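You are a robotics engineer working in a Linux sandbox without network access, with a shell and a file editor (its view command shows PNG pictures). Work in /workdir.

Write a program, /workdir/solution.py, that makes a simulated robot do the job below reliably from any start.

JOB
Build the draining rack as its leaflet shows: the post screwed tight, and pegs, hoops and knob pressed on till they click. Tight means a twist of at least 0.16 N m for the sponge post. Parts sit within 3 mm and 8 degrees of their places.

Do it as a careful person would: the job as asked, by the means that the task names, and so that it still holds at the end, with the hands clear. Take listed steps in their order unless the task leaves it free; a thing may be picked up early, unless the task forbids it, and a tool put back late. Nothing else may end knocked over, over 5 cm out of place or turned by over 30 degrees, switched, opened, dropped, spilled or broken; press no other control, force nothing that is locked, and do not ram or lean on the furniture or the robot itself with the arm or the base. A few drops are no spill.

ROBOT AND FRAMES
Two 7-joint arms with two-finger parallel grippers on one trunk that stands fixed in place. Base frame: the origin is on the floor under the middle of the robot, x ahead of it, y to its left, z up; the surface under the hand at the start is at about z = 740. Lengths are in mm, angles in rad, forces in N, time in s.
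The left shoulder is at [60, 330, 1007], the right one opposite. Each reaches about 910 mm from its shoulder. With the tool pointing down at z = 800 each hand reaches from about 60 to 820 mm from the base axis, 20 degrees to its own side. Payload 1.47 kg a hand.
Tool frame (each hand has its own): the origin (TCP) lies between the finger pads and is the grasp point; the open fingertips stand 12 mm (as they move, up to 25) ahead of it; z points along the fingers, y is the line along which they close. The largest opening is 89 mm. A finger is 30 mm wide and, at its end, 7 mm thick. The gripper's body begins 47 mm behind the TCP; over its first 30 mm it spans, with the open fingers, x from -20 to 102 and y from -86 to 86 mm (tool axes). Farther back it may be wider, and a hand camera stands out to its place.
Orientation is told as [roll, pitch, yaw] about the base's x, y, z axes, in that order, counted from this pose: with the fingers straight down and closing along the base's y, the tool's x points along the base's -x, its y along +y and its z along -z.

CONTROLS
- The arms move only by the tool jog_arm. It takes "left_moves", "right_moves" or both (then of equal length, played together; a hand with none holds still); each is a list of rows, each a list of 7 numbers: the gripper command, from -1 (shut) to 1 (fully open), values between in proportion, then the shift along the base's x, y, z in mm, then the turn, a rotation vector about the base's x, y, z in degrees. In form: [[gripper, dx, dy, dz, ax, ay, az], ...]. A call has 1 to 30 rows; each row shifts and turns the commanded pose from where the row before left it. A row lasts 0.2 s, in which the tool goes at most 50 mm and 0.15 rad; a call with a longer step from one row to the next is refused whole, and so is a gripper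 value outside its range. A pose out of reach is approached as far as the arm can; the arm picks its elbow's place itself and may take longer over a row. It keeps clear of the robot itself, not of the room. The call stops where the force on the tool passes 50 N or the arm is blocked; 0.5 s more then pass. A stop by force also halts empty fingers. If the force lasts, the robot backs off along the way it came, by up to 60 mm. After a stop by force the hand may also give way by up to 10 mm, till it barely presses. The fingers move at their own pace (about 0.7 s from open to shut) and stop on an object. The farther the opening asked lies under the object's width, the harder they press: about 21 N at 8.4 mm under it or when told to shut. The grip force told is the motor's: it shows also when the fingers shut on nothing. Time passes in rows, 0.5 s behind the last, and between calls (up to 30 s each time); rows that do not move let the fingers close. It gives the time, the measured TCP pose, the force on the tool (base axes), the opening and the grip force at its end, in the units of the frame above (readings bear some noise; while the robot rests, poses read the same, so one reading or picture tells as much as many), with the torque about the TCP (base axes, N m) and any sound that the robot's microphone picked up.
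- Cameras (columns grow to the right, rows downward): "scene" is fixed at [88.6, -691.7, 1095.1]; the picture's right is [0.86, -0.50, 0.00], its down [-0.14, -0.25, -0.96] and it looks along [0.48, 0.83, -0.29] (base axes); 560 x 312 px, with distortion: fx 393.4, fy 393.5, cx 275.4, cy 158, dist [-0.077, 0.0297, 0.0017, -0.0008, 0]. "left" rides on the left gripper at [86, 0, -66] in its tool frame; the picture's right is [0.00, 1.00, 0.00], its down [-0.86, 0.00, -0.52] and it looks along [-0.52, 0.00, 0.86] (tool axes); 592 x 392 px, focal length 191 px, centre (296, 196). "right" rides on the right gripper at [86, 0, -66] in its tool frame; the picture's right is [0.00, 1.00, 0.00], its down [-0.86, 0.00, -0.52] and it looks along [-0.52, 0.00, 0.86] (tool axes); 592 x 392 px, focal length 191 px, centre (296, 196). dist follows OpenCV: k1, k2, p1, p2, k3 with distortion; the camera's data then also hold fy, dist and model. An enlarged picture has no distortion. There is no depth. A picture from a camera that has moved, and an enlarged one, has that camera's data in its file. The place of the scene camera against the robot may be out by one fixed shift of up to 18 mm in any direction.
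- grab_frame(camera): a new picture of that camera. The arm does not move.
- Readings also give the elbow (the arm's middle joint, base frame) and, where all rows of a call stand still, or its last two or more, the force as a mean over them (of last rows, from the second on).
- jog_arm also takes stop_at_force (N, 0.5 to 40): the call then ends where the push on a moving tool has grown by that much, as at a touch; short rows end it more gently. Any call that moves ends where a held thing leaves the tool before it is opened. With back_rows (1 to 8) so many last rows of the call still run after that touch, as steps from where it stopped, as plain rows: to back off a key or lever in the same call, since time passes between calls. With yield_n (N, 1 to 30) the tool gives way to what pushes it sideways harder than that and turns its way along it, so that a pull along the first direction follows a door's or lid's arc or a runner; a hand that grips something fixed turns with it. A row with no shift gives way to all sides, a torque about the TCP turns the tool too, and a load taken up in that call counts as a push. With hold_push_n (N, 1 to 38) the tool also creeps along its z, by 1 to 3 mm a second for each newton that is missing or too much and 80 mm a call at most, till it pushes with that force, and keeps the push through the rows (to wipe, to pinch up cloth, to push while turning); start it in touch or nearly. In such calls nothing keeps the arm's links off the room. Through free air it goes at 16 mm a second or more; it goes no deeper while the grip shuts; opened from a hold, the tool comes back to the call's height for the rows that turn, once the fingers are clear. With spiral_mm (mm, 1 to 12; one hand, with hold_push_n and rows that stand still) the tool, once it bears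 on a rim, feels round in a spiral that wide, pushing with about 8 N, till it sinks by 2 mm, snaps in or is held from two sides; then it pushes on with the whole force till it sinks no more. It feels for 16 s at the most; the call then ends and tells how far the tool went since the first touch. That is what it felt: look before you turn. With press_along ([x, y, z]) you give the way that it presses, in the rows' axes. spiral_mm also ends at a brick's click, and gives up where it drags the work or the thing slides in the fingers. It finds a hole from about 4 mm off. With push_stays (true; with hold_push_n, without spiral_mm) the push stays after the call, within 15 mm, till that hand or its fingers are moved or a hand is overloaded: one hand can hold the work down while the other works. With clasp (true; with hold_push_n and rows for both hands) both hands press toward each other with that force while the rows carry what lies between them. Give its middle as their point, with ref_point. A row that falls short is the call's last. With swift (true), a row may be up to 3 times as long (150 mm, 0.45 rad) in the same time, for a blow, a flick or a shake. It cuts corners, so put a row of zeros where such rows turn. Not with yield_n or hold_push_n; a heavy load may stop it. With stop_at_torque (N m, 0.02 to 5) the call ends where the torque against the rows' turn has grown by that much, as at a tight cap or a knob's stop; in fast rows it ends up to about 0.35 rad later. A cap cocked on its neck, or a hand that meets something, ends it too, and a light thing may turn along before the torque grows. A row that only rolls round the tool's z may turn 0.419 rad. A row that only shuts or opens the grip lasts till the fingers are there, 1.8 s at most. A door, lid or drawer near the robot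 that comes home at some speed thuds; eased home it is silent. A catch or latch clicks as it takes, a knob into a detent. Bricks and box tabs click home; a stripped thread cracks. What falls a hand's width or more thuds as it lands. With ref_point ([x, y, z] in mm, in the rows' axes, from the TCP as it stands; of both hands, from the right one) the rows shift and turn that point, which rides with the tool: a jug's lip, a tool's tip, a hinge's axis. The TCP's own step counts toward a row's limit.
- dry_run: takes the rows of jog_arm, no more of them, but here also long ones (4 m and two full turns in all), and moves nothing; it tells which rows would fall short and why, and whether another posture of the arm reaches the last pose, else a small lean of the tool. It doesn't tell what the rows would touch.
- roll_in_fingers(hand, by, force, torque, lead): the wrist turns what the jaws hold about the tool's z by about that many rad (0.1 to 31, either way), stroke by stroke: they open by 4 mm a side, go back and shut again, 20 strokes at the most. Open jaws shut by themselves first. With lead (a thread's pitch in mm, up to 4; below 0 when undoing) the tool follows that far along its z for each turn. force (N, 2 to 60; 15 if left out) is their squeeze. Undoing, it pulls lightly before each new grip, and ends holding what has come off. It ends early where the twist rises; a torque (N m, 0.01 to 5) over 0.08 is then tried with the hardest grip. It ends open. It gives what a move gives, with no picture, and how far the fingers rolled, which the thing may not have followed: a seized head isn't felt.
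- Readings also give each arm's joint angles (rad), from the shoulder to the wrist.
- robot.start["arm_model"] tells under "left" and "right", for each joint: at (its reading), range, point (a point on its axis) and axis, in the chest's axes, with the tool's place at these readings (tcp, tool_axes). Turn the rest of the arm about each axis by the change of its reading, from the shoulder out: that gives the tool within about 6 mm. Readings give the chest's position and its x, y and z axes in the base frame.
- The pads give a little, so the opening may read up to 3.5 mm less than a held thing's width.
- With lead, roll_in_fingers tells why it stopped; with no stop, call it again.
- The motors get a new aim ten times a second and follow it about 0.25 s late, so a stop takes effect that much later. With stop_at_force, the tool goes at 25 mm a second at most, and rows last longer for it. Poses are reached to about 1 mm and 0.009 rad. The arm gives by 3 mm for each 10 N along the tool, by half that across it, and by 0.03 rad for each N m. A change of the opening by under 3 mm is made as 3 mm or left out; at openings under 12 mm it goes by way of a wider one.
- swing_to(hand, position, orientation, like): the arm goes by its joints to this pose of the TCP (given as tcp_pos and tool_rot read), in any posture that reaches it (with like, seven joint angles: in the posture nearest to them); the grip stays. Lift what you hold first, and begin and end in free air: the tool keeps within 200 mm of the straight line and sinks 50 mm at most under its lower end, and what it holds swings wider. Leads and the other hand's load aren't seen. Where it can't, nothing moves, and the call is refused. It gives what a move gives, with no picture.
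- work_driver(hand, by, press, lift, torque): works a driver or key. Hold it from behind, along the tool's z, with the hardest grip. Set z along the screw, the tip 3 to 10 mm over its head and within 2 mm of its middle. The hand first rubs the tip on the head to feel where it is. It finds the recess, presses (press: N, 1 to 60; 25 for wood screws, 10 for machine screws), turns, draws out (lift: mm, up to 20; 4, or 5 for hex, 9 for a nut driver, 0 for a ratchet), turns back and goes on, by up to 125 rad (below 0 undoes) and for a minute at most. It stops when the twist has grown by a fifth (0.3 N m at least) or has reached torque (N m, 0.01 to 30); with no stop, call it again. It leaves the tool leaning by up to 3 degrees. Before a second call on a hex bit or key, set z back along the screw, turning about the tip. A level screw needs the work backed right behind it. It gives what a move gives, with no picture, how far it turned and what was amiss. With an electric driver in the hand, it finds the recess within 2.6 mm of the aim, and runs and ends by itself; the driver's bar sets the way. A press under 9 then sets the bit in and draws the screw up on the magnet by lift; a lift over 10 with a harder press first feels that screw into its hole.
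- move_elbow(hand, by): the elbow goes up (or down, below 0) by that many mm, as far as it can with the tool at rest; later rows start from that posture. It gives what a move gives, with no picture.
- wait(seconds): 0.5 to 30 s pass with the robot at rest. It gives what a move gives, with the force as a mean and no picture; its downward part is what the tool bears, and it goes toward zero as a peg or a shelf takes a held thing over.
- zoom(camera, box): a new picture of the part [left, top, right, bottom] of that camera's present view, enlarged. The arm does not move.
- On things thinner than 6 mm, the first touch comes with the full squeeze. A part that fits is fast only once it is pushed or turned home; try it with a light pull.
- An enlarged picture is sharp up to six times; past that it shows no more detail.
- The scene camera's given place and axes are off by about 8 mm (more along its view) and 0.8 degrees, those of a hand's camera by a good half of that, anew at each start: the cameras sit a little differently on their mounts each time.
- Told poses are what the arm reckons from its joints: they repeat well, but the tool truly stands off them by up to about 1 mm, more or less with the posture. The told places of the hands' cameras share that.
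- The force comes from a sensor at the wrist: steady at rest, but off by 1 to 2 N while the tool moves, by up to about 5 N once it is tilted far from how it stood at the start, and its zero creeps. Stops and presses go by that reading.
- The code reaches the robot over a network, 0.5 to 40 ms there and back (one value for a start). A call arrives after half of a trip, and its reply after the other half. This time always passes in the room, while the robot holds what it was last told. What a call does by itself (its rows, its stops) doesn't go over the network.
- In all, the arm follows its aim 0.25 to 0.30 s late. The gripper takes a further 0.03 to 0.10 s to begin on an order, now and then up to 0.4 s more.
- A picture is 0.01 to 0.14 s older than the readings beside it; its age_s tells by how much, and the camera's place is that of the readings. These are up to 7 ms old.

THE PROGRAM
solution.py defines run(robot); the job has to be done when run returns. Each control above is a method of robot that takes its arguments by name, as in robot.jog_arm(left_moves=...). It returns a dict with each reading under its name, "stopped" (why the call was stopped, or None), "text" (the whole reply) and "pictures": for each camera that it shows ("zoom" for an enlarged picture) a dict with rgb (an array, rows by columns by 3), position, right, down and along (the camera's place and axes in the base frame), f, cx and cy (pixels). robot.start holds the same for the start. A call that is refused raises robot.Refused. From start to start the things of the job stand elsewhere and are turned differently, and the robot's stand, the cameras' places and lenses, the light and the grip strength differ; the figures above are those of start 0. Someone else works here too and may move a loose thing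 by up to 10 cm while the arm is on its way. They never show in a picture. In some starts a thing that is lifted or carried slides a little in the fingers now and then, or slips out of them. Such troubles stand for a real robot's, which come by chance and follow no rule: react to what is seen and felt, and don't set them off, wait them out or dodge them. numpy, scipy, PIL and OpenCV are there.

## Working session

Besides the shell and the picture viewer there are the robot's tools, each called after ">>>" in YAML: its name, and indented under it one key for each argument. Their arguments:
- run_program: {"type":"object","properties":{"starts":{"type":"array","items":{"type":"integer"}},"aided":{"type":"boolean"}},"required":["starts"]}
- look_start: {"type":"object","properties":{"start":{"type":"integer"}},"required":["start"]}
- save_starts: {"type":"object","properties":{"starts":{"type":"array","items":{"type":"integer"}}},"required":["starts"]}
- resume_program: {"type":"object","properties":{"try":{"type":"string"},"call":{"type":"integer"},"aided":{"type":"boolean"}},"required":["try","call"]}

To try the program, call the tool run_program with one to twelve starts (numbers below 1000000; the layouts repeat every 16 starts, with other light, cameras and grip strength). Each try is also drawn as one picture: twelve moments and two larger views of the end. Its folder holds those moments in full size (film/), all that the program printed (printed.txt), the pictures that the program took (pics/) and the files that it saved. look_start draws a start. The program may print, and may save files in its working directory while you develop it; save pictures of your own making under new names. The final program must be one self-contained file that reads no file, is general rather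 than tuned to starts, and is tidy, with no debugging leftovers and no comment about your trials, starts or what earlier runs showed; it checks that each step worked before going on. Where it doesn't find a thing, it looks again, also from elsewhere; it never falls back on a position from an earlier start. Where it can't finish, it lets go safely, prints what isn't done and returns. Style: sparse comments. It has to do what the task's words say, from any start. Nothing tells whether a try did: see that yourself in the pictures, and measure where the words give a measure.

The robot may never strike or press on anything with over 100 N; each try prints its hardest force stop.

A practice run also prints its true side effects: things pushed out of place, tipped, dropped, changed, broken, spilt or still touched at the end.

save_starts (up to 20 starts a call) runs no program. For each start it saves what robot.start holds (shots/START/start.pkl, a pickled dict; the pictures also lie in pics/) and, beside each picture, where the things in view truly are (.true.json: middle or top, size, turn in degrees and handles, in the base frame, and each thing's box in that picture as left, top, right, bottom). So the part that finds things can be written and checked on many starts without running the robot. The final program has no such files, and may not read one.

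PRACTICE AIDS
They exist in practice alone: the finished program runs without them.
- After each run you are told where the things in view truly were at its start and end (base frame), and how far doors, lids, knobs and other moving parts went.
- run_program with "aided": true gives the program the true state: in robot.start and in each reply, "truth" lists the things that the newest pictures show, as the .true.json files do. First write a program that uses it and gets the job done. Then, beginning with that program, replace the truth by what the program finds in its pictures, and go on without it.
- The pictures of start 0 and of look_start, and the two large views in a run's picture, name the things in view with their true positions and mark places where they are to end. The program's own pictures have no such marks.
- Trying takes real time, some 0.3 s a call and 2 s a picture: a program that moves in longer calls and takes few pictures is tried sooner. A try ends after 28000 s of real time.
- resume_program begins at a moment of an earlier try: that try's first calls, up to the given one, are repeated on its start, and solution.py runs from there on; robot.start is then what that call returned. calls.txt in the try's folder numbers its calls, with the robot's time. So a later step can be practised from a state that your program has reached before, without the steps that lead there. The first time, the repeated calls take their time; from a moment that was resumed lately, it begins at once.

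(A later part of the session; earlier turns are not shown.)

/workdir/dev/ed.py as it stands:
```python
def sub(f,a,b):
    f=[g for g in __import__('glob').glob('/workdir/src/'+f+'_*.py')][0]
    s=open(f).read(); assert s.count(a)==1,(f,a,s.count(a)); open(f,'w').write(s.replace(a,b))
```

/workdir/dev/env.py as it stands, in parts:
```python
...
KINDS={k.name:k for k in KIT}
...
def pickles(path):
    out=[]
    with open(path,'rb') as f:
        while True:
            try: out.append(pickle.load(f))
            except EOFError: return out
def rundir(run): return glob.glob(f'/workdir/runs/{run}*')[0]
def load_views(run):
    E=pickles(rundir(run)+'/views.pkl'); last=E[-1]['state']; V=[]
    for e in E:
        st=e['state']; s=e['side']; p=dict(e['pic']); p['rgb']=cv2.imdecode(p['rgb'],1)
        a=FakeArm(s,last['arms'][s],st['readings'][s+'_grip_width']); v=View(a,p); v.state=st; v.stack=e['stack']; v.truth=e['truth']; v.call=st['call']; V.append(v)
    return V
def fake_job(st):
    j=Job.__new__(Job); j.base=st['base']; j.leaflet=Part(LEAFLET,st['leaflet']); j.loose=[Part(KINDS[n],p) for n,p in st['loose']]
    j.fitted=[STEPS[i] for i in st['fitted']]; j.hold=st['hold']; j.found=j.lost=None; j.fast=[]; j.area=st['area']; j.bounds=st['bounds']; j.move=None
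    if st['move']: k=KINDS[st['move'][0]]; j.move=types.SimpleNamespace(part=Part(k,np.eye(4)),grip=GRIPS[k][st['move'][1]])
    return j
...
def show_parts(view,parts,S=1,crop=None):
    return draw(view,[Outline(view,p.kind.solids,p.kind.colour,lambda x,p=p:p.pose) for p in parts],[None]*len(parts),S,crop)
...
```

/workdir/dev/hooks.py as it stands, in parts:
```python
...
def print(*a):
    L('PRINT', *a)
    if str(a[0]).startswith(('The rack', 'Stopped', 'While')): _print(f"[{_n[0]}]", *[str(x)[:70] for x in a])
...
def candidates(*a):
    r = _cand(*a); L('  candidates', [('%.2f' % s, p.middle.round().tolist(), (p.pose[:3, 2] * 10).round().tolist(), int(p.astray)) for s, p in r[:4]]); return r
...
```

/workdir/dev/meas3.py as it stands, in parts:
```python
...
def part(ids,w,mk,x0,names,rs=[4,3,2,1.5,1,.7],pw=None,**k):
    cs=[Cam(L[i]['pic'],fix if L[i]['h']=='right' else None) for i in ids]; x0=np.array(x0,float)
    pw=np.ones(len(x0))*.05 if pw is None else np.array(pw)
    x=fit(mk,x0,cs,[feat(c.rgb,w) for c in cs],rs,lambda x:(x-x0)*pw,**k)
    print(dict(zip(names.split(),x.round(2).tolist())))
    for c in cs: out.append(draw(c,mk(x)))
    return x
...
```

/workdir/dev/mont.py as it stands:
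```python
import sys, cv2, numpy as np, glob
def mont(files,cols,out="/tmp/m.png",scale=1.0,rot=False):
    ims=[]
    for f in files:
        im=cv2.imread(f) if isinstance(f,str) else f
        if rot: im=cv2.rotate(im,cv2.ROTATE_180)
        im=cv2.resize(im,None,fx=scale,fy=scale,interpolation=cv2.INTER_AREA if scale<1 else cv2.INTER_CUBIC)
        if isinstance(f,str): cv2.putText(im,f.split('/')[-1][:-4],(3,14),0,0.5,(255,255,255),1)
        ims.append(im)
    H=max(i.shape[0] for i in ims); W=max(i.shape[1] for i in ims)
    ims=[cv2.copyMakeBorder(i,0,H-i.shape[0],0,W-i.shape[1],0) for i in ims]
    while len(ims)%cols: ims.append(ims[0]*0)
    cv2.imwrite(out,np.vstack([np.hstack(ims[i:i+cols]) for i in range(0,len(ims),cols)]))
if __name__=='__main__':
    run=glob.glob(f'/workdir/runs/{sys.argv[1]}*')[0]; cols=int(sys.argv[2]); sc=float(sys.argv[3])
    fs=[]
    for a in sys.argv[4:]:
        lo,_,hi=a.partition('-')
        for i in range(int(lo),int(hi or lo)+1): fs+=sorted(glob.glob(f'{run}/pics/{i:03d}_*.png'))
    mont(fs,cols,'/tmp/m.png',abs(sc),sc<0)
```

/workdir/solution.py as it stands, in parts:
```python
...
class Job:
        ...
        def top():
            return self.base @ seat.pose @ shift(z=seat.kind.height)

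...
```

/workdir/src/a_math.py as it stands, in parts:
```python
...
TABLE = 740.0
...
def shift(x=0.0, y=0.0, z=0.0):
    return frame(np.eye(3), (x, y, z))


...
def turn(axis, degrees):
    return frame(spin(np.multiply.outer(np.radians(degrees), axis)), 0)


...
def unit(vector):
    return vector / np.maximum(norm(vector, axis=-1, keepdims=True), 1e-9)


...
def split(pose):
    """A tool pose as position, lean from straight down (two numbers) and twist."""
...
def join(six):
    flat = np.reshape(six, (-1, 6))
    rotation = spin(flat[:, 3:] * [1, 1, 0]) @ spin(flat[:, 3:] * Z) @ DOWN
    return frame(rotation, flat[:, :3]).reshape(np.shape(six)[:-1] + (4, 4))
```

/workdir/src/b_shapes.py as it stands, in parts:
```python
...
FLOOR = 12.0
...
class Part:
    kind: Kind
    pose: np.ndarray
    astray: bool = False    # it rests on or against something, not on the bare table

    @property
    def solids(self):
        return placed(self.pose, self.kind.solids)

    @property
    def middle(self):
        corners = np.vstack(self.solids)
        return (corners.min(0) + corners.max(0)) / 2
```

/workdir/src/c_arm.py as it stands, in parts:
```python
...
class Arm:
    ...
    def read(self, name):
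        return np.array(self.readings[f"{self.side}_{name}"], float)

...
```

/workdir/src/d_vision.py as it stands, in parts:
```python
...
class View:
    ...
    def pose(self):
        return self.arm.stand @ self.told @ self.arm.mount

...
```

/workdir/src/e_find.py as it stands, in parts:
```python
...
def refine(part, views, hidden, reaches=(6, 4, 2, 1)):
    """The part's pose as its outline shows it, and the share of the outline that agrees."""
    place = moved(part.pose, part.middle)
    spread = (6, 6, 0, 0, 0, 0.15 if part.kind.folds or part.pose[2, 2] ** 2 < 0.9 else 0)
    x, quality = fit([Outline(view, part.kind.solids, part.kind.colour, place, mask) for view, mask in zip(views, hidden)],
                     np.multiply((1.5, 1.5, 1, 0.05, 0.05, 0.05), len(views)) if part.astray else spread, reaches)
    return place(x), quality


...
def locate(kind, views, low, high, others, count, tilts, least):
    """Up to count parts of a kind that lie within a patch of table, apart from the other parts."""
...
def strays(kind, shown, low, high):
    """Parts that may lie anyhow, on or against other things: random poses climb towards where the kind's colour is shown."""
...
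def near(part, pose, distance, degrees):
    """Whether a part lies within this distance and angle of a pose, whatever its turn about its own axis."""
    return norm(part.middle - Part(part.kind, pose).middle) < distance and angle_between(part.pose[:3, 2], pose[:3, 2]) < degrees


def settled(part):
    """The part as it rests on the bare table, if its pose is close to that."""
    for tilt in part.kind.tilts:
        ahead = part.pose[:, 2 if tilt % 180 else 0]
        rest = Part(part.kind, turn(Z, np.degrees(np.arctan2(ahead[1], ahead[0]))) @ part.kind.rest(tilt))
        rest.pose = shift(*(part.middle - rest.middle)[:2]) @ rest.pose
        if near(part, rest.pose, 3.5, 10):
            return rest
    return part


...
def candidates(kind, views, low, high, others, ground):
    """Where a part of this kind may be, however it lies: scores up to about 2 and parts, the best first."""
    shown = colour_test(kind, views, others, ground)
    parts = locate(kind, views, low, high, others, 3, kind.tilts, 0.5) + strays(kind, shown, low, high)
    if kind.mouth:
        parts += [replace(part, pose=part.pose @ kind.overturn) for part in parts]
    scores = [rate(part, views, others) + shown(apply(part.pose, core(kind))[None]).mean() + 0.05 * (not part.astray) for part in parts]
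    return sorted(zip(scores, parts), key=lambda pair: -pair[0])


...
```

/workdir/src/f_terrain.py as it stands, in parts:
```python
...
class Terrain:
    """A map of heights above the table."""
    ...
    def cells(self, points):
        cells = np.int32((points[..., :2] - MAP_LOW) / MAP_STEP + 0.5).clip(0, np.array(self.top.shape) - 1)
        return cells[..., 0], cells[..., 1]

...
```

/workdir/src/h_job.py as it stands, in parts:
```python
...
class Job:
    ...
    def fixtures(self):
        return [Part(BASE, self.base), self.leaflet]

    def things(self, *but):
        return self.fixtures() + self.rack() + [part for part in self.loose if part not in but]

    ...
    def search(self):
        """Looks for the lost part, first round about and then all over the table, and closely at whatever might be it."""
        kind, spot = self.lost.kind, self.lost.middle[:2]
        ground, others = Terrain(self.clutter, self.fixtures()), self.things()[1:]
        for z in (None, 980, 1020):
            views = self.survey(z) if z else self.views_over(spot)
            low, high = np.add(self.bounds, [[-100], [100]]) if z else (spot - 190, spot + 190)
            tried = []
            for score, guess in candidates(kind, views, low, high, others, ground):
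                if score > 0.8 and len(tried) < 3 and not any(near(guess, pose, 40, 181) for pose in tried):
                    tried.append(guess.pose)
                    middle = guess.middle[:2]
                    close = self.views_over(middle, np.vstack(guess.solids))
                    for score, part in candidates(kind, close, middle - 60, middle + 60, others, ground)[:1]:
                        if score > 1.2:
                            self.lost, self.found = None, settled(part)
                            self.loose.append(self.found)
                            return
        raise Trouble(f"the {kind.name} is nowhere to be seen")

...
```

```bash
cd /workdir; cat dev/hooks.py dev/mkres.py dev/env.py dev/cover.py dev/drops.py; cat build.sh
```

```text
# ---- dev hooks
import pickle as _pk, time as _time, traceback as _tb, sys as _sys
np.set_printoptions(precision=1, suppress=True, linewidth=200)
_log = open('log.txt', 'w'); _n = [0]; _J = [None]; _print = print
def L(*a):
    _print(f"[{_n[0]} {_J[0].arms[0].readings['t']:.0f}]", *a, file=_log, flush=True)
def print(*a):
    L('PRINT', *a)
    if str(a[0]).startswith(('The rack', 'Stopped', 'While')): _print(f"[{_n[0]}]", *[str(x)[:70] for x in a])
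def _wrap(cls, name, before=None, after=None):
    f = getattr(cls, name)
    def g(self, *a, **k):
        if before: before(self, *a, **k)
        r = f(self, *a, **k)
        if after: after(self, r, *a, **k)
        return r
    setattr(cls, name, g)
def _state(j):
    return dict(base=j.base, leaflet=j.leaflet and j.leaflet.pose, loose=[(p.kind.name, p.pose) for p in j.loose], astray=[p.astray for p in j.loose],
                fitted=[STEPS.index(s) for s in j.fitted], fast=[STEPS.index(s) for s in j.fast], lost=j.lost and (j.lost.kind.name, j.lost.pose),
                hold=j.hold, area=j.area, bounds=j.bounds, busy=j.busy and j.busy.side,
                move=j.move and (j.move.part.kind.name, GRIPS[j.move.part.kind].index(j.move.grip)), call=_n[0],
                arms={a.side: dict(stand=a.stand, mount=a.mount, drift=a.drift, white=a.white, asked=a.asked, home=a.home) for a in j.arms},
                readings={k: v for k, v in j.arms[0].readings.items() if k not in ('pictures', 'text', 'truth', 'arm_model')})
def _called(arm, r, name, **k):
    _n[0] += 1
    if 'pictures' in r and name in ('zoom', 'grab_frame'):
        p = dict(list(r['pictures'].values())[0]); p['rgb'] = cv2.imencode('.png', p['rgb'])[1]
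        f = _sys._getframe(); st = []
        while f: st.append(f.f_code.co_name); f = f.f_back
        with open('views.pkl', 'ab') as o: _pk.dump(dict(pic=p, side=arm.side, state=_state(_J[0]), stack=[s for s in st if s not in ('g', '_called', 'call', 'look')], truth=r.get('truth')), o)
    elif name == 'dry_run':
        if 'short' in r['text']: L('   DRY', len(k[arm.side + '_moves']), r['text'][26:][-170:])
    elif name == 'swing_to': L('   SWING', arm.read('joint angles'))
    elif name == 'move_elbow': L('   ELBOW', arm.read('elbow'), arm.read('joint angles'))
    else:
        s = arm.side; opts = {a[:9]: b for a, b in k.items() if not a.endswith('moves') and a != 'press_along'}
        if name != 'wait' and opts and opts != {'stop_at_f': 7} or r.get('stopped') or r.get('heard'):
            L('   ', s[0], len(k.get(s + '_moves', ())), *[f'{a}={b}' for a, b in opts.items()], arm.pose[:3, 3], 'F', arm.read('contact_force'), 'w', arm.opening, (r.get('stopped') or '')[:170].replace('the force on the tool changed by as much as was asked', 'TOUCH').replace('stopped in ', '').split('; the commanded')[0], r.get('heard') or '')
_wrap(Arm, 'call', after=_called)
_wrap(Arm, 'twist', after=lambda a, r, p: L('    twist %.3f' % r, 'roll %.2f' % a.roll))
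_wrap(Arm, 'grip', after=lambda a, r, w: L('    grip %.0f' % w, a.opening, a.read('finger_force'), a.pose[:3, 3], a.read('contact_force')))
_wrap(Job, '__init__', after=lambda j, r, robot: _J.__setitem__(0, j))
def _move(j, m, *a):
    g = m.grip
    L('MOVE', m.part.kind.name, m.part.middle, m.arm.side, 'lean %.0f%s skew %d' % (angle_between(g.pose[:3, 2], -Z), '+' if g.pose[2, 0] > -.01 else '-', g.skew), 'cost %.1f' % m.cost, 'final' if m.final else m.goal[:3, 3])
_wrap(Job, 'choose', after=_move)
def _dump(j, seat):
    with open('states.pkl', 'ab') as o: _pk.dump(dict(_state(j), step=STEPS.index(seat), clutter=cv2.imencode('.png', j.clutter)[1], model={a.side: (a.zero, a.limits, a.pivots, a.axes, a.tool, a.lens['f']) for a in j.arms}), o)
_seat = [None]
def _step(j, seat):
    _seat[0] = seat; L('STEP', STEPS.index(seat), seat.kind.name)
_wrap(Job, 'do', before=_step)
for _name in ('survey', 'search', 'find_rack', 'put_down', 'set_aside', 'insert', 'press', 'screw', 'tighten', 'draw_near'):
    _wrap(Job, _name, before=lambda j, *a, _name=_name, **k: L(' ' + _name))
for _name in ('fill', 'search', 'sits'):
    _wrap(Job, _name, before=lambda j, *a: _dump(j, _seat[0]))
_wrap(Job, 'get_bearings', after=lambda j, r: L('stock', j.base[:2, 3], [(p.kind.name.split()[-1], *p.middle[:2].round().astype(int).tolist()) for p in j.loose]))
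_wrap(Job, 'search', after=lambda j, r: print('found', j.found.kind.name, j.found.middle, j.found.pose[:3, 2] * 10, j.found.astray))
_wrap(Job, 'sits', after=lambda j, r, seat: r or print('NOT SITTING', seat.kind.name))
_cand = candidates
def candidates(*a):
    r = _cand(*a); L('  candidates', [('%.2f' % s, p.middle.round().tolist(), (p.pose[:3, 2] * 10).round().tolist(), int(p.astray)) for s, p in r[:4]]); return r
_fit = fit; _last = []
def fit(outlines, spread, reaches=(4, 2, 1), start=0.0):
    x, q = _fit(outlines, spread, reaches, start); f = _sys._getframe(1); who = f.f_code.co_name
    if who == 'refine': who = f.f_back.f_code.co_name
    if who == 'sight_load': _last.append(q)
    elif who.startswith(('sight', 'sits', 'peek')): L('  ', who, 'q %.2f' % q, 'n', sum(len(o.points) for o in outlines), np.where(np.array(spread) < .3, np.degrees(x), x)[np.array(spread) > 0])
    return x, q
_sl = Job.sight_load
def _sight_load(j, view):
    h = j.hold; _last.clear(); r = _sl(j, view); c = j.move.grip.centre; d = inv(h @ c) @ j.hold @ c
    L('   sight_load q %.2f/%.2f' % (_last[0], max(_last)), d[:3, 3], np.degrees(Rotation.from_matrix(d[:3, :3]).as_rotvec())); return r
Job.sight_load = _sight_load
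def _rel(arm):
    j = _J[0]; seat = _seat[0]
    if j.hold is None or j.base is None: return arm.pose[:3, 3]
    p = arm.pose @ j.hold; return np.r_[(p - j.base @ seat.pose)[:3, 3], np.degrees(p[:2, 2])]
_bear = Arm.bear; _jog = Arm.jog; _trace = []
def bear(arm, force, depth):
    a = _rel(arm); _trace[:] = [1]; _bear(arm, force, depth)
    L('    bear', force, a, '->', _rel(arm), 'F', arm.read('contact_force') - arm.idle, arm.heard); L('       ', *_trace[1:]); _trace.clear()
def jog(arm, rows, **k):
    r = _jog(arm, rows, **k)
    if _trace: f = arm.read('contact_force') - arm.idle; _trace.append('%.1f:%.0f(%.1f)' % (_rel(arm)[2] % 100, f[2], norm(f[:2])))
    return r
Arm.bear, Arm.jog = bear, jog
_sr = Job.sight_rack
def _sight_rack(j, view, *a):
    r = _sr(j, view, *a); seat = _seat[0]
    if _sys._getframe(1).f_code.co_name == 'sits' and seat.kind in (PEG, HOOP):
        part = Part(seat.kind, j.base @ seat.pose); others = [o for o in j.things() if norm((o.middle - part.middle)[:2]) > 3]
        x, q = _fit([Outline(view, seat.kind.solids, seat.kind.colour, moved(part.pose, part.pose[:3, 3]), screens([view], part, others)[0])], (.3, .3, 1, .05, .05, 0), (5, 3, 2, 1))
        L('   TILT q %.2f' % q, x[:3], np.degrees([x[4], -x[3]]))
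    return r
Job.sight_rack = _sight_rack
_run = run
def run(robot):
    t0 = _time.time()
    try: dev_run(robot) if 'dev_run' in globals() else _run(robot)
    except Exception: _print(_tb.format_exc()[-250:]); L(_tb.format_exc())
    _print('wall %.0f sim %.0f' % (_time.time() - t0, _J[0].arms[0].readings['t']))
"""mkres.py RUN CALL [last step]: writes dev/res.py, which goes on from the state saved at that call"""
import sys,glob,pickle,base64,zlib
run=glob.glob(f'/workdir/runs/{sys.argv[1]}*')[0]; S=[]
with open(run+'/states.pkl','rb') as f:
    while True:
        try: S.append(pickle.load(f))
        except EOFError: break
s=[s for s in S if s['call']<=int(sys.argv[2])][-1]; last=int(sys.argv[3]) if len(sys.argv)>3 else 17
print(run.split('/')[-1],'call',s['call'],'step',s['step'])
open('/workdir/dev/res.py','w').write(f'''
def dev_run(robot):
    import base64, zlib
    S = _pk.loads(zlib.decompress(base64.b64decode({base64.b64encode(zlib.compress(pickle.dumps(s)))!r})))
    class R:
        Refused = robot.Refused
        def __getattr__(s, n): return getattr(robot, n)
    r = R(); r.start = dict(robot.start); K = {{k.name: k for k in KIT}}
    r.start['pictures'] = {{side: dict(rgb=np.zeros((392, 592, 3)), f=S['model'][side][5]) for side in ('left', 'right')}}
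    j = Job(r); _n[0] = S['call']
    for a in j.arms:
        a.zero, a.limits, a.pivots, a.axes, a.tool, _ = S['model'][a.side]; a.__dict__.update(S['arms'][a.side])
        if S['busy'] == a.side: j.busy = a
    j.base, j.leaflet, j.area, j.bounds, j.clutter = S['base'], Part(LEAFLET, S['leaflet']), S['area'], S['bounds'], cv2.imdecode(S['clutter'], 0)
    j.loose = [Part(K[n], p, a) for (n, p), a in zip(S['loose'], S['astray'])]
    j.fitted, j.fast = [STEPS[i] for i in S['fitted']], [STEPS[i] for i in S['fast']]
    j.lost = S['lost'] and Part(K[S['lost'][0]], S['lost'][1])
    try:
        for seat in STEPS[S['step']:{last}+1]: j.do(seat)
    except Trouble as t: print('Stopped', t)
    j.let_go()
''')
import glob,sys,types,pickle,time
sys.path.insert(0,'/workdir/dev')
for _f in sorted(glob.glob('/workdir/src/[a-z]_*.py')): exec(compile(open(_f).read(),_f,'exec'))
from mont import mont
np.set_printoptions(precision=2,suppress=True,linewidth=190)
KINDS={k.name:k for k in KIT}
class FakeArm:
    def __init__(s,side,st=None,opening=89):
        s.side=side; s.mount=s.stand=np.eye(4); s.white=None; s.opening=opening
        if st: s.__dict__.update(st)
def pickles(path):
    out=[]
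    with open(path,'rb') as f:
        while True:
            try: out.append(pickle.load(f))
            except EOFError: return out
def rundir(run): return glob.glob(f'/workdir/runs/{run}*')[0]
def load_views(run):
    E=pickles(rundir(run)+'/views.pkl'); last=E[-1]['state']; V=[]
    for e in E:
        st=e['state']; s=e['side']; p=dict(e['pic']); p['rgb']=cv2.imdecode(p['rgb'],1)
        a=FakeArm(s,last['arms'][s],st['readings'][s+'_grip_width']); v=View(a,p); v.state=st; v.stack=e['stack']; v.truth=e['truth']; v.call=st['call']; V.append(v)
    return V
def fake_job(st):
    j=Job.__new__(Job); j.base=st['base']; j.leaflet=Part(LEAFLET,st['leaflet']); j.loose=[Part(KINDS[n],p) for n,p in st['loose']]
    j.fitted=[STEPS[i] for i in st['fitted']]; j.hold=st['hold']; j.found=j.lost=None; j.fast=[]; j.area=st['area']; j.bounds=st['bounds']; j.move=None
    if st['move']: k=KINDS[st['move'][0]]; j.move=types.SimpleNamespace(part=Part(k,np.eye(4)),grip=GRIPS[k][st['move'][1]])
    return j
def draw(view,outs,xs,S=1,crop=None):
    im=cv2.resize(view.rgb[...,::-1],None,fx=S,fy=S,interpolation=cv2.INTER_CUBIC); allp=[]
    for o,x in zip(outs,xs):
        if o.view is not view: continue
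        o.match(x,1); ok=o.agrees(x); px=(view.pixels(apply(o.to_camera(x),o.points))+.5)*S-.5; allp+=list(px)
        for (u,v),k in zip(px,ok):
            if 0<=u<im.shape[1]-1 and 0<=v<im.shape[0]-1: cv2.circle(im,(int(round(u)),int(round(v))),S//3,(255,255,0) if k else (255,0,255),-1)
    if crop and allp:
        a=np.maximum(np.min(allp,0)-crop,0).astype(int); b=(np.max(allp,0)+crop).astype(int); im=im[a[1]:b[1],a[0]:b[0]]
    return im
def show_parts(view,parts,S=1,crop=None):
    return draw(view,[Outline(view,p.kind.solids,p.kind.colour,lambda x,p=p:p.pose) for p in parts],[None]*len(parts),S,crop)
def real_job(S):
    j=fake_job(S); j.clutter=cv2.imdecode(S['clutter'],0); j.arms=[]; rd=dict(S['readings'])
    for side in('left','right'):
        a=Arm.__new__(Arm); a.side=side; a.readings=rd; a.outward=1 if side=='left' else -1
        a.zero,a.limits,a.pivots,a.axes,a.tool,_=S['model'][side]; a.__dict__.update(S['arms'][side]); j.arms.append(a)
    j.planner=Planner(j.arms); j.busy=None; return j
def rack_overlay(v,j,S=2,crop=None):
    outs=[Outline(v,s,'white',lambda x:j.base) for s in(STUD_TOPS,RING_TOP)]+[Outline(v,p.kind.solids,p.kind.colour,lambda x,p=p:p.pose) for p in j.rack()]
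    if j.hold is not None: outs.append(Outline(v,j.move.part.kind.solids,j.move.part.kind.colour,lambda x:v.tool@j.hold))
    return draw(v,outs,[None]*len(outs),S,crop)
exec(open('/workdir/dev/env.py').read())
D=pickle.load(open('/workdir/dev/drops.pkl','rb')); k,n=int(sys.argv[1]),int(sys.argv[2]); res={}
for i in range(k,len(D),n):
    run,step,S,pose=D[i]; j=real_job(S); seat=STEPS[step]; j.loose.remove([p for p in j.loose if p.kind is seat.kind][0]); part=Part(seat.kind,pose,True); j.loose.append(part)
    t=time.time(); how=''; c=np.inf
    for _ in range(4):
        m=j.planner.improvise(part,j.terrain(part)); c=m.cost if m else j.plan(part,seat,True).cost
        if np.isfinite(c): break
        s=j.planner.stroke(part,j.terrain(part),Terrain(j.clutter,[p for p in j.things(part) if p.pose[2,3]<TABLE+50]))
        gap=part.middle[0]>j.base[0,3]+81
        if s and not(gap and norm(s[2])<30): part.pose=shift(*s[2]*.85)@part.pose; how+='r'
        elif part.middle[0]>j.base[0,3]:
            j.base=shift(-45)@j.base; how+='d'
            if not gap: part.pose=shift(-45)@part.pose
        else: break
    res[i]=(c,time.time()-t,how)
pickle.dump(res,open(f'/tmp/cover{k}.pkl','wb'))
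exec(open('/workdir/dev/env.py').read())
def drop(j,seat,n,rng):
    kind=seat.kind; j.loose.remove([p for p in j.loose if p.kind is kind][0]); T=j.terrain(); pts=skin(kind.solids,3.5)
    w=np.array([ConvexHull(s).volume for s in kind.solids]); com=np.average([s.mean(0) for s in kind.solids],0,w); pts=pts-com
    xy=(j.base@seat.pose)[:2,3]+rng.normal(size=(n,2))*28; R=Rotation.random(n,rng).as_matrix()
    def z(R,xy): return T.depth(apply(frame(R,np.c_[xy,np.zeros(n)]),pts),0)
    h=z(R,xy)
    for it in range(700):
        s=np.geomspace(3,.4,700)[it]; R2=spin(rng.normal(size=(n,3))*s/norm(pts,axis=1).max()*1.5)@R; xy2=xy+rng.normal(size=(n,2))*s*.6
        h2=z(R2,xy2); ok=h2<h+.02*s; R[ok],xy[ok],h[ok]=R2[ok],xy2[ok],h2[ok]
    return frame(R,np.c_[xy,h])@shift(*-com)
if __name__=='__main__':
    rng=np.random.default_rng(0); out=[]
    for run in('024_start32','024_start33','024_start34','024_start35','025_start36','025_start40','025_start39'):
        SS=pickles(rundir(run)+'/states.pkl')
        for step in(1,3,5,7,10,12,13,14,15,16,17):
            S=[s for s in SS if s['step']==step]
            if not S: continue
            j=real_job(S[0])
            if not[p for p in j.loose if p.kind is STEPS[step].kind]: continue
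            for p in drop(j,STEPS[step],3,rng): out.append((run,step,S[0],p))
    pickle.dump(out,open('/workdir/dev/drops.pkl','wb')); print(len(out))
#!/bin/bash
# ./build.sh [dev files...]: joins the sources (and any dev files) into solution.py
cd /workdir; python3 - "$@" <<'P'
import sys,glob
parts=[open(f).read().strip('\n') for f in sorted(glob.glob('src/[a-z]_*.py'))+sys.argv[1:]]
s='\n\n\n'.join(parts)+'\n'; compile(s,'solution.py','exec'); open('solution.py','w').write(s); print(s.count('\n'),'lines')
P
```

```bash
cd /workdir; cat dev/ins.py; python3 dev/ins.py 0,1,2,3 025 | cut -c1-200 | head -30; python3 - <<'P'
exec(open('/workdir/dev/env.py').read())
for r in ('024_start32','024_start33','024_start34','024_start35','025_start36','025_start37','025_start39','025_start40'):
    SS=pickles(rundir(r)+'/states.pkl'); d={}
    for s in SS: d[s['step']]=s['base'][2,3]-TABLE
    print(r,np.round(list(d.values()),1))
P
```

```text
exec(open('/workdir/dev/env.py').read())
import re,os
num=lambda s:[float(x) for x in re.findall(r'-?\d+\.?\d*',s)]
for d in sorted(sum([glob.glob(f'/workdir/runs/{r}*') for r in sys.argv[2].split(',')],[])):
    S=pickles(d+'/states.pkl'); out=[]; step=None
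    for l in open(d+'/log.txt'):
        c=int(l[1:].split()[0]) if l[0]=='[' else 0
        if 'STEP' in l: step=int(l.split()[3]); new=True
        elif 'MOVE' in l: m=re.search(r'(left|right) lean (\S+)',l); mv=m[1][0]+m[2]
        elif ' bear ' in l and str(step) in sys.argv[1].split(','):
            a,b=re.findall(r'\[([^\]]*)\]',l)[1:3]; a,b=num(a),num(b)
            z=[s for s in S if s['call']>=c]; z=z[0]['base'][2,3]-740 if z else 0
            if new: out.append(f'| {mv} bz{z:+.1f} {a[2]:.1f}>{b[2]:.1f}'); new=False
            elif 'snap' in l or 'click' in l: out.append(f'snap {b[2]:.1f}')
    print(os.path.basename(d)[9:],' '.join(out))
36 | l65+ bz-0.3 11.4>6.1 snap 1.6 | l65+ bz-0.9 13.3>7.9 snap -3.2 | l65+ bz-1.2 13.2>7.7 snap 3.0 | l65+ bz-1.0 13.5>8.5 snap 3.8
37 | l65+ bz-0.1 10.7>5.2 snap 0.4 | l65+ bz-0.7 13.0>7.5 snap 2.5 | l65+ bz-0.7 13.3>8.1 snap 3.3 | r65+ bz-0.5 12.5>7.1 snap 2.0
39 | l65+ bz-0.2 9.7>5.4 snap 0.3 | l65+ bz-0.9 10.2>6.0 snap 1.0 | l45- bz-0.5 9.8>6.1 snap 0.6 | r65+ bz-0.3 15.5>10.2
40 | r45- bz-0.2 9.8>5.5 snap 0.5 | l65+ bz-0.4 12.1>7.5 snap 2.4 | l45- bz-1.2 9.8>5.4 snap 0.1 | r45- bz-0.7 11.6>6.6 snap 1.7
024_start32 [-0.4 -0.6 -1.  -0.8 -0.8 -0.5 -0.6 -0.7 -1.  -0.5 -0.6 -0.4  0.1  0.5 -0.1 -0.1 -0.3 -0. ]
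024_start33 [-0.2 -0.3 -0.6 -0.3 -0.3 -0.2 -0.1 -0.2 -0.4 -0.7 -0.4 -0.1 -0.5 -0.4 -0.4 -0.2  0.   0.2]
024_start34 [-0.3 -0.9 -0.5 -0.2 -0.3 -0.5 -0.7 -0.5 -0.3 -0.8 -1.  -1.1  0.1  0.1 -0.3 -0.6 -0.6 -0.3]
024_start35 [-0.2 -0.6 -0.5 -0.6 -0.4 -0.5 -1.1 -1.1 -1.1 -0.8 -0.7 -0.4 -0.6 -0.5 -0.3 -0.3 -0.2  0.4]
025_start36 [-0.3 -0.9 -1.2 -1.  -1.6 -1.9 -2.1 -1.3 -1.7 -1.9 -1.8 -1.4 -0.4 -0.3 -0.1  0.4 -0.1  0.3]
025_start37 [-0.1 -0.7 -0.7 -0.5 -0.3 -0.8 -1.3 -1.2 -1.1 -1.3 -0.6 -1.5 -0.6 -0.3 -0.5]
025_start39 [-0.2 -0.9 -0.5 -0.3]
025_start40 [-0.2 -0.4 -1.2 -0.7 -0.4 -0.5 -0.6 -1.1 -0.8 -0.7 -0.5 -0.2  0.1  0.3  0.4  0.2 -0.   0.3]
```

```bash
cd /workdir; cat > dev/ins2.py <<'P'
exec(open('/workdir/dev/env.py').read())
import re,os
num=lambda s:[float(x) for x in re.findall(r'-?\d+\.?\d*',s)]
for d in sorted(sum([glob.glob(f'/workdir/runs/{r}*') for r in sys.argv[2].split(',')],[])):
    S=[e['state'] for e in pickles(d+'/views.pkl')]; out=[]; step=None
    for l in open(d+'/log.txt'):
        c=int(l[1:].split()[0]) if l[0]=='[' else 0
        if 'STEP' in l: step=int(l.split()[3]); new=True
        elif 'MOVE' in l: m=re.search(r'(left|right) lean (\S+)',l); mv=m[1][0]+m[2]
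        elif ' bear ' in l and str(step) in sys.argv[1].split(','):
            a,b=re.findall(r'\[([^\]]*)\]',l)[1:3]; a,b=num(a),num(b)
            z=[s for s in S if s['call']<=c][-1]['base'][2,3]-740
            if new: out.append(f'| {mv} z{z:+.1f} {a[2]+z:.1f}>{b[2]+z:.1f}'); new=False
            elif 'snap' in l or 'click' in l: out.append(f's{b[2]+z:.1f}')
    print(os.path.basename(d)[9:],' '.join(out))
P
python3 dev/ins2.py 0,1,2,3 024,025; python3 dev/ins2.py 4,5,6,7 024,025 | cut -c1-150;  python3 dev/ins2.py 8,9,10,11 024,025;  python3 dev/ins2.py 12,13,14,15,16,17 024,025
```

```text
32 | r65+ z-0.4 10.6>6.1 s-6.8 | r45- z-0.6 9.5>4.8 s-0.3 | l65+ z-1.0 11.3>6.3 s1.2 | l65+ z-0.8 10.5>6.2 s1.0
33 | r65+ z-0.2 11.2>5.9 s1.0 | r45- z-0.3 9.4>5.7 s0.0 | l65+ z-0.6 9.8>5.8 s0.8 | l65+ z-0.3 11.9>6.0 s1.2
34 | l65+ z-0.3 10.6>6.0 s0.8 | l65+ z-0.9 10.5>6.1 s1.5 | r65+ z-0.5 10.9>5.9 s1.1 | r45- z-0.2 9.7>5.1 s0.1
35 | l65+ z-0.2 10.1>6.0 s0.8 | l65+ z-0.6 11.3>6.2 s1.5 | r65+ z-0.5 12.9>6.9 s2.3 | l65+ z-0.6 11.7>6.1 s1.0
36 | l65+ z-0.3 11.1>5.8 s1.3 | l65+ z-0.9 12.4>7.0 s-4.1 | l65+ z-1.2 12.0>6.5 s1.8 | l65+ z-1.0 12.5>7.5 s2.8
37 | l65+ z-0.1 10.6>5.1 s0.3 | l65+ z-0.7 12.3>6.8 s1.8 | l65+ z-0.7 12.6>7.4 s2.6 | r65+ z-0.5 12.0>6.6 s1.5
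39 | l65+ z-0.2 9.5>5.2 s0.1 | l65+ z-0.9 9.3>5.1 s0.1 | l45- z-0.5 9.3>5.6 s0.1 | r65+ z-0.3 15.2>9.9
40 | r45- z-0.2 9.6>5.3 s0.3 | l65+ z-0.4 11.7>7.1 s2.0 | l45- z-1.2 8.6>4.2 s-1.1 | r45- z-0.7 10.9>5.9 s1.0
32 | l15+ z-0.8 -1.5>-1.9 | l15+ z-0.5 11.2>11.0 | l15+ z-0.6 8.1>-0.0 | l15+ z-0.7 9.1>-0.5
33 | l15+ z-0.3 9.9>0.2 | l15+ z-0.2 8.5>-0.5 | l15+ z-0.1 8.5>-1.2 | l30+ z-0.2 0.1>0.0
34 | r30+ z-0.3 9.2>-0.7 | r30+ z-0.5 -1.6>-2.0 | r15+ z-0.7 8.0>-1.8 | r45+ z-0.5 10.9>-1.3
35 | l15+ z-0.4 -1.1>-1.0 | l15+ z-0.5 -1.1>-1.2 | r15+ z-1.1 11.3>11.1 | r15+ z-1.1 10.2>0.0
36 | l15+ z-1.6 -0.9>-0.7 | l15+ z-1.9 -1.9>-1.8 | l15+ z-2.1 -1.2>-1.3 | l15+ z-1.3 10.9>9.7
37 | r0+ z-0.3 -0.8>-0.9 | r0+ z-0.8 -0.7>-0.8 | l30- z-1.3 10.1>0.1 | l45+ z-1.2 10.7>10.8
39 
40 | r0+ z-0.4 -0.9>-0.9 | r15+ z-0.5 10.2>-0.6 | r15+ z-0.6 8.6>-1.5 | l30+ z-1.2 11.8>11.8
32 | l0+ z-1.0 1.5>1.3 s-0.2 | l0+ z-0.5 1.9>1.9 s0.3 | l0+ z-0.6 2.0>1.6 s0.7 | l0+ z-0.4 7.2>1.5 s0.0
33 | l0+ z-0.4 1.3>1.3 s-0.6 | l0+ z-0.7 1.4>1.4 s-0.2 | l0+ z-0.4 3.5>1.4 s-0.1 | l0+ z-0.1 1.9>1.9 s0.7
34 | r15+ z-0.3 9.3>1.7 s0.4 | l15+ z-0.8 8.3>0.5 s-0.7 | l15+ z-1.0 0.8>0.9 s-0.4 | l15+ z-1.1 1.3>1.4 s0.0
35 | r15+ z-1.1 7.4>5.1 s3.4 | l0+ z-0.8 1.4>1.3 s-0.0 | l0+ z-0.7 0.4>0.3 s-1.6 | l15+ z-0.4 1.1>1.0 s-0.4
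36 | l0+ z-1.7 1.5>1.5 s0.4 | l0+ z-1.9 0.7>0.8 s-0.5 | l0+ z-1.8 1.0>1.2 s-0.2 | l0+ z-1.4 1.3>1.3 s-0.1
37 | l0+ z-1.1 1.4>1.2 s-0.0 | l0+ z-1.3 0.9>1.0 s-0.7 | l15+ z-0.6 1.4>1.3 s-0.1 | l0+ z-1.5 8.7>1.0 s-0.5
39 
40 | r0+ z-0.8 1.8>1.8 s0.5 | r15+ z-0.7 1.3>1.3 s0.2 | l30+ z-0.5 1.9>1.8 s0.2 | l15+ z-0.2 1.2>1.6 s0.3
32 | r0+ z-0.1 4.4>4.4 | r15- z+0.5 38.5>-0.4 | r15+ z-0.1 -0.0>-0.2 | r15+ z-0.1 9.9>1.4 s-0.5 | r0+ z-0.3 5.5>-0.7 | r0+ z-0.0 0.7>-0.0
33 | r0+ z+0.3 5.2>5.2 | l45+ z-0.4 37.8>-1.3 | r15+ z-0.4 19.8>-0.5 | r15+ z-0.2 10.0>1.0 s-0.6 | r0+ z+0.0 7.3>-0.3 | r15+ z+0.2 -3.4>-3.0
34 | r0+ z+0.2 4.8>4.8 | r15+ z+0.1 40.1>-1.0 | r15+ z-0.3 17.6>-0.9 | r15+ z-0.6 9.6>-0.3 s-1.4 | r0+ z-0.6 6.1>-0.6 | r30+ z-0.3 75.6>0.4
35 | r0+ z-0.3 14.0>14.1 | r15+ z-0.5 -0.7>-0.8 | r0+ z-0.3 -0.5>-0.5 | r0+ z-0.3 9.8>9.8 s-2.0 | r15+ z-0.2 -0.4>-0.5 | r15+ z+0.4 -0.0>-0.2
36 | r0+ z-0.1 4.8>4.8 | l45+ z-0.3 -1.2>-1.3 | l30+ z-0.1 18.5>0.7 | r15+ z+0.4 11.2>12.2 s0.2 | r0+ z-0.1 0.2>0.2 | r30+ z+0.3 0.4>0.5
37 | r0+ z-1.2 5.2>5.2 | r15+ z-0.3 -0.5>-0.6
39 
40 | l0+ z-0.1 5.4>5.3 | l30+ z+0.3 22.7>-0.7 | l0+ z+0.4 -0.7>-0.7 | l0+ z+0.2 1.3>1.3 s-0.1 | l45+ z-0.0 7.4>1.1 | r30+ z+0.3 6.7>6.6
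```

```bash
cd /workdir; cat dev/ed.py; cp -r src /tmp/src_bak_025b; python3 - <<'P'
exec(open('/workdir/dev/ed.py').read())
sub('b','''    astray: bool = False    # it rests on or against something, not on the bare table
''','''    askew: bool = False     # it leans on something, so it may lie anyhow

    @property
    def astray(self):
        """Whether it lies anywhere but flat on the bare table."""
        return self.askew or np.vstack(self.solids)[:, 2].min() > TABLE + 3
''')
sub('e','len(views)) if part.astray else spread','len(views)) if part.askew else spread')
sub('e','''def settled(part):
    """The part as it rests on the bare table, if its pose is close to that."""
    for tilt in part.kind.tilts:
        ahead = part.pose[:, 2 if tilt % 180 else 0]
        rest = Part(part.kind, turn(Z, np.degrees(np.arctan2(ahead[1], ahead[0]))) @ part.kind.rest(tilt))
        rest.pose = shift(*(part.middle - rest.middle)[:2]) @ rest.pose
        if near(part, rest.pose, 3.5, 10):
            return rest
    return part
''','''def laid_flat(part, ground):
    """The part as it would rest on the table or on the base's floor, in the ways that are close to its pose."""
    for tilt in part.kind.tilts:
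        ahead = part.pose[:, 2 if tilt % 180 else 0]
        rest = Part(part.kind, turn(Z, np.degrees(np.arctan2(ahead[1], ahead[0]))) @ part.kind.rest(tilt))
        rest.pose = shift(*(part.middle - rest.middle)[:2], min(ground.top[ground.cells(part.middle)], FLOOR)) @ rest.pose
        if near(part, rest.pose, 15, 45):
            yield rest
''')
sub('e','''    parts = locate(kind, views, low, high, others, 3, kind.tilts, 0.5) + strays(kind, shown, low, high)
''','''    parts = strays(kind, shown, low, high)
    parts += [rest for part in parts for rest in laid_flat(part, ground)] + locate(kind, views, low, high, others, 3, kind.tilts, 0.5)
''')
sub('e','0.05 * (not part.astray)','0.07 * (not part.askew)')
sub('h','self.lost, self.found = None, settled(part)\n                            self.loose.append(self.found)','self.lost, self.found = None, part\n                            self.loose.append(part)')
P
cat > dev/srch.py <<'P'
exec(open('/workdir/dev/env.py').read())
import os,itertools
ims=[]
for d in sorted(sum([glob.glob(f'/workdir/runs/{r}*') for r in sys.argv[1].split(',')],[])):
    V=[v for v in load_views(os.path.basename(d)) if 'search' in v.stack and 'survey' not in v.stack and v.f>200]; SS=pickles(d+'/states.pkl')
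    for i in range(0,len(V)-2,3):
        vs=V[i:i+3]; st=vs[0].state; j=fake_job(st); kind=KINDS[st['lost'][0]]
        if len(sys.argv)>2 and not int(sys.argv[2])<=st['call']<=int(sys.argv[3]): continue
        clutter=cv2.imdecode(SS[0]['clutter'],0); ground=Terrain(clutter,j.fixtures())
        A=np.zeros((3,3)); b=np.zeros(3)
        for v in vs:
            u=unit(v.pose[:3,:3]@np.r_[(np.array(v.rgb.shape[1::-1])/2-v.centre)/v.f,1]); M=np.eye(3)-np.outer(u,u); A+=M; b+=M@v.pose[:3,3]
        mid=np.linalg.solve(A,b)[:2]; t=time.time()
        C=candidates(kind,vs,mid-60,mid+60,j.things()[1:],ground)
        print(os.path.basename(d),st['call'],kind.name,'%.0fs'%(time.time()-t),[('%.2f'%s,p.middle.round().astype(int).tolist(),(p.pose[:3,2]*10).round().astype(int).tolist(),int(p.askew)) for s,p in C[:3]])
        if C: ims.append(show_parts(vs[0],[C[0][1]],1,30))
pickle.dump(ims,open('/tmp/ims.pkl','wb'))
P
python3 dev/srch.py 025_start37 > /tmp/a.txt & python3 dev/srch.py 024,025_start36,025_start39,025_start40 >/tmp/b.txt; wait; cat /tmp/a.txt | head -8; cat /tmp/b.txt
```

```text
def sub(f,a,b):
    f=[g for g in __import__('glob').glob('/workdir/src/'+f+'_*.py')][0]
    s=open(f).read(); assert s.count(a)==1,(f,a,s.count(a)); open(f,'w').write(s.replace(a,b))
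025_start37 436 plate hoop 2s [('1.86', [528, -104, 794], [1, -1, 10], 1), ('1.40', [527, -106, 802], [10, 0, -2], 1), ('1.24', [533, -108, 796], [-10, 0, 0], 1)]
025_start37 687 brush hanger 2s [('1.91', [605, -195, 758], [0, 0, -10], 0), ('1.90', [605, -195, 758], [0, 0, -10], 0), ('1.77', [606, -196, 758], [0, 0, 10], 0)]
025_start37 707 brush hanger 2s [('1.90', [605, -196, 758], [0, 0, -10], 0), ('1.90', [605, -196, 758], [0, 0, -10], 0), ('1.52', [605, -196, 761], [2, -6, -8], 1)]
025_start37 727 brush hanger 2s [('1.90', [606, -195, 758], [0, 0, -10], 0), ('1.75', [607, -196, 758], [0, 0, 10], 0), ('1.51', [606, -195, 763], [1, -6, -8], 1)]
025_start37 747 brush hanger 2s [('1.91', [605, -195, 758], [0, 0, -10], 0), ('1.90', [605, -195, 758], [0, 0, -10], 0), ('1.74', [606, -196, 758], [0, 0, 10], 0)]
025_start37 767 brush hanger 2s [('1.91', [606, -196, 758], [0, 0, -10], 0), ('1.90', [606, -196, 758], [0, 0, -10], 0), ('1.78', [607, -196, 758], [0, 0, 10], 0)]
024_start33 245 peg tip 2s [('2.03', [448, 211, 749], [0, 0, 10], 0), ('2.03', [448, 211, 749], [0, 0, 10], 0), ('2.03', [448, 211, 749], [0, 0, 10], 0)]
024_start34 707 sponge dish 2s [('1.99', [504, -389, 748], [0, 0, 10], 0), ('1.99', [504, -389, 748], [0, 0, 10], 0), ('1.99', [504, -389, 748], [0, 0, 10], 0)]
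024_start35 912 sponge post 2s [('1.68', [431, 50, 796], [0, 0, 10], 0), ('1.30', [426, 50, 794], [1, 0, 10], 1), ('1.17', [425, 50, 796], [0, 0, 10], 0)]
024_start35 1238 sponge post 2s [('1.61', [438, -142, 796], [0, 0, 10], 0), ('1.61', [438, -142, 796], [0, 0, 10], 0), ('1.59', [438, -142, 794], [0, 0, 10], 1)]
025_start36 710 knob 2s [('1.77', [475, -279, 750], [0, 0, 10], 0), ('1.76', [475, -279, 750], [0, 0, 10], 0), ('1.75', [475, -279, 750], [0, 0, 10], 0)]
025_start39 479 cup peg 2s [('1.89', [811, -89, 766], [8, 6, -1], 1), ('1.19', [793, -104, 789], [-1, 1, 10], 1), ('1.13', [793, -105, 793], [0, 0, 10], 0)]
025_start39 500 cup peg 2s [('1.93', [811, -88, 767], [8, 6, -1], 1), ('1.26', [793, -103, 789], [-2, 2, 10], 1), ('1.16', [793, -104, 793], [0, 0, 10], 0)]
025_start39 520 cup peg 2s [('1.94', [811, -88, 767], [8, 7, -1], 1), ('1.26', [792, -103, 789], [-1, 2, 10], 1), ('1.14', [793, -105, 793], [0, 0, 10], 0)]
025_start39 540 cup peg 2s [('1.72', [812, -88, 761], [8, 6, -1], 1), ('1.51', [807, -93, 766], [8, 6, -1], 0), ('1.41', [813, -89, 754], [8, 6, -1], 0)]
025_start39 560 cup peg 2s [('1.92', [811, -88, 766], [8, 6, -1], 1), ('1.26', [792, -103, 789], [-2, 2, 10], 1), ('1.15', [792, -104, 793], [0, 0, 10], 0)]
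025_start40 122 cup peg 2s [('1.92', [424, 138, 753], [3, -9, -1], 1), ('1.87', [424, 137, 754], [3, -9, -1], 0), ('1.86', [424, 137, 754], [3, -9, -1], 0)]
025_start40 151 cup peg 2s [('1.90', [475, 88, 753], [3, -10, -1], 1), ('1.87', [475, 87, 754], [3, -10, -1], 0), ('1.87', [475, 88, 754], [3, -10, -1], 0)]
025_start40 424 peg tip 2s [('1.84', [601, -29, 831], [0, -1, 10], 1), ('1.82', [601, -29, 831], [0, -1, 10], 1), ('1.77', [601, -29, 827], [0, 1, -10], 1)]
025_start40 602 sponge post 2s [('1.15', [826, 607, 863], [-4, -5, 7], 1), ('1.11', [870, 583, 779], [-3, -5, 8], 1), ('1.07', [868, 580, 790], [-4, 2, 9], 1)]
025_start40 611 sponge post 2s [('1.13', [875, 582, 783], [-3, 6, 8], 1), ('1.08', [890, 563, 756], [-1, -10, -1], 0), ('1.07', [861, 594, 809], [-3, 6, 7], 1)]
025_start40 620 sponge post 2s [('0.96', [797, 503, 785], [-3, 4, 9], 1), ('0.95', [801, 492, 756], [0, 10, -1], 0), ('0.89', [791, 521, 783], [-1, 5, 9], 1)]
025_start40 650 sponge post 2s [('1.33', [512, -364, 756], [10, 1, -1], 0), ('1.20', [519, -362, 764], [9, 1, -4], 1), ('1.17', [521, -363, 756], [10, 1, -1], 0)]
```

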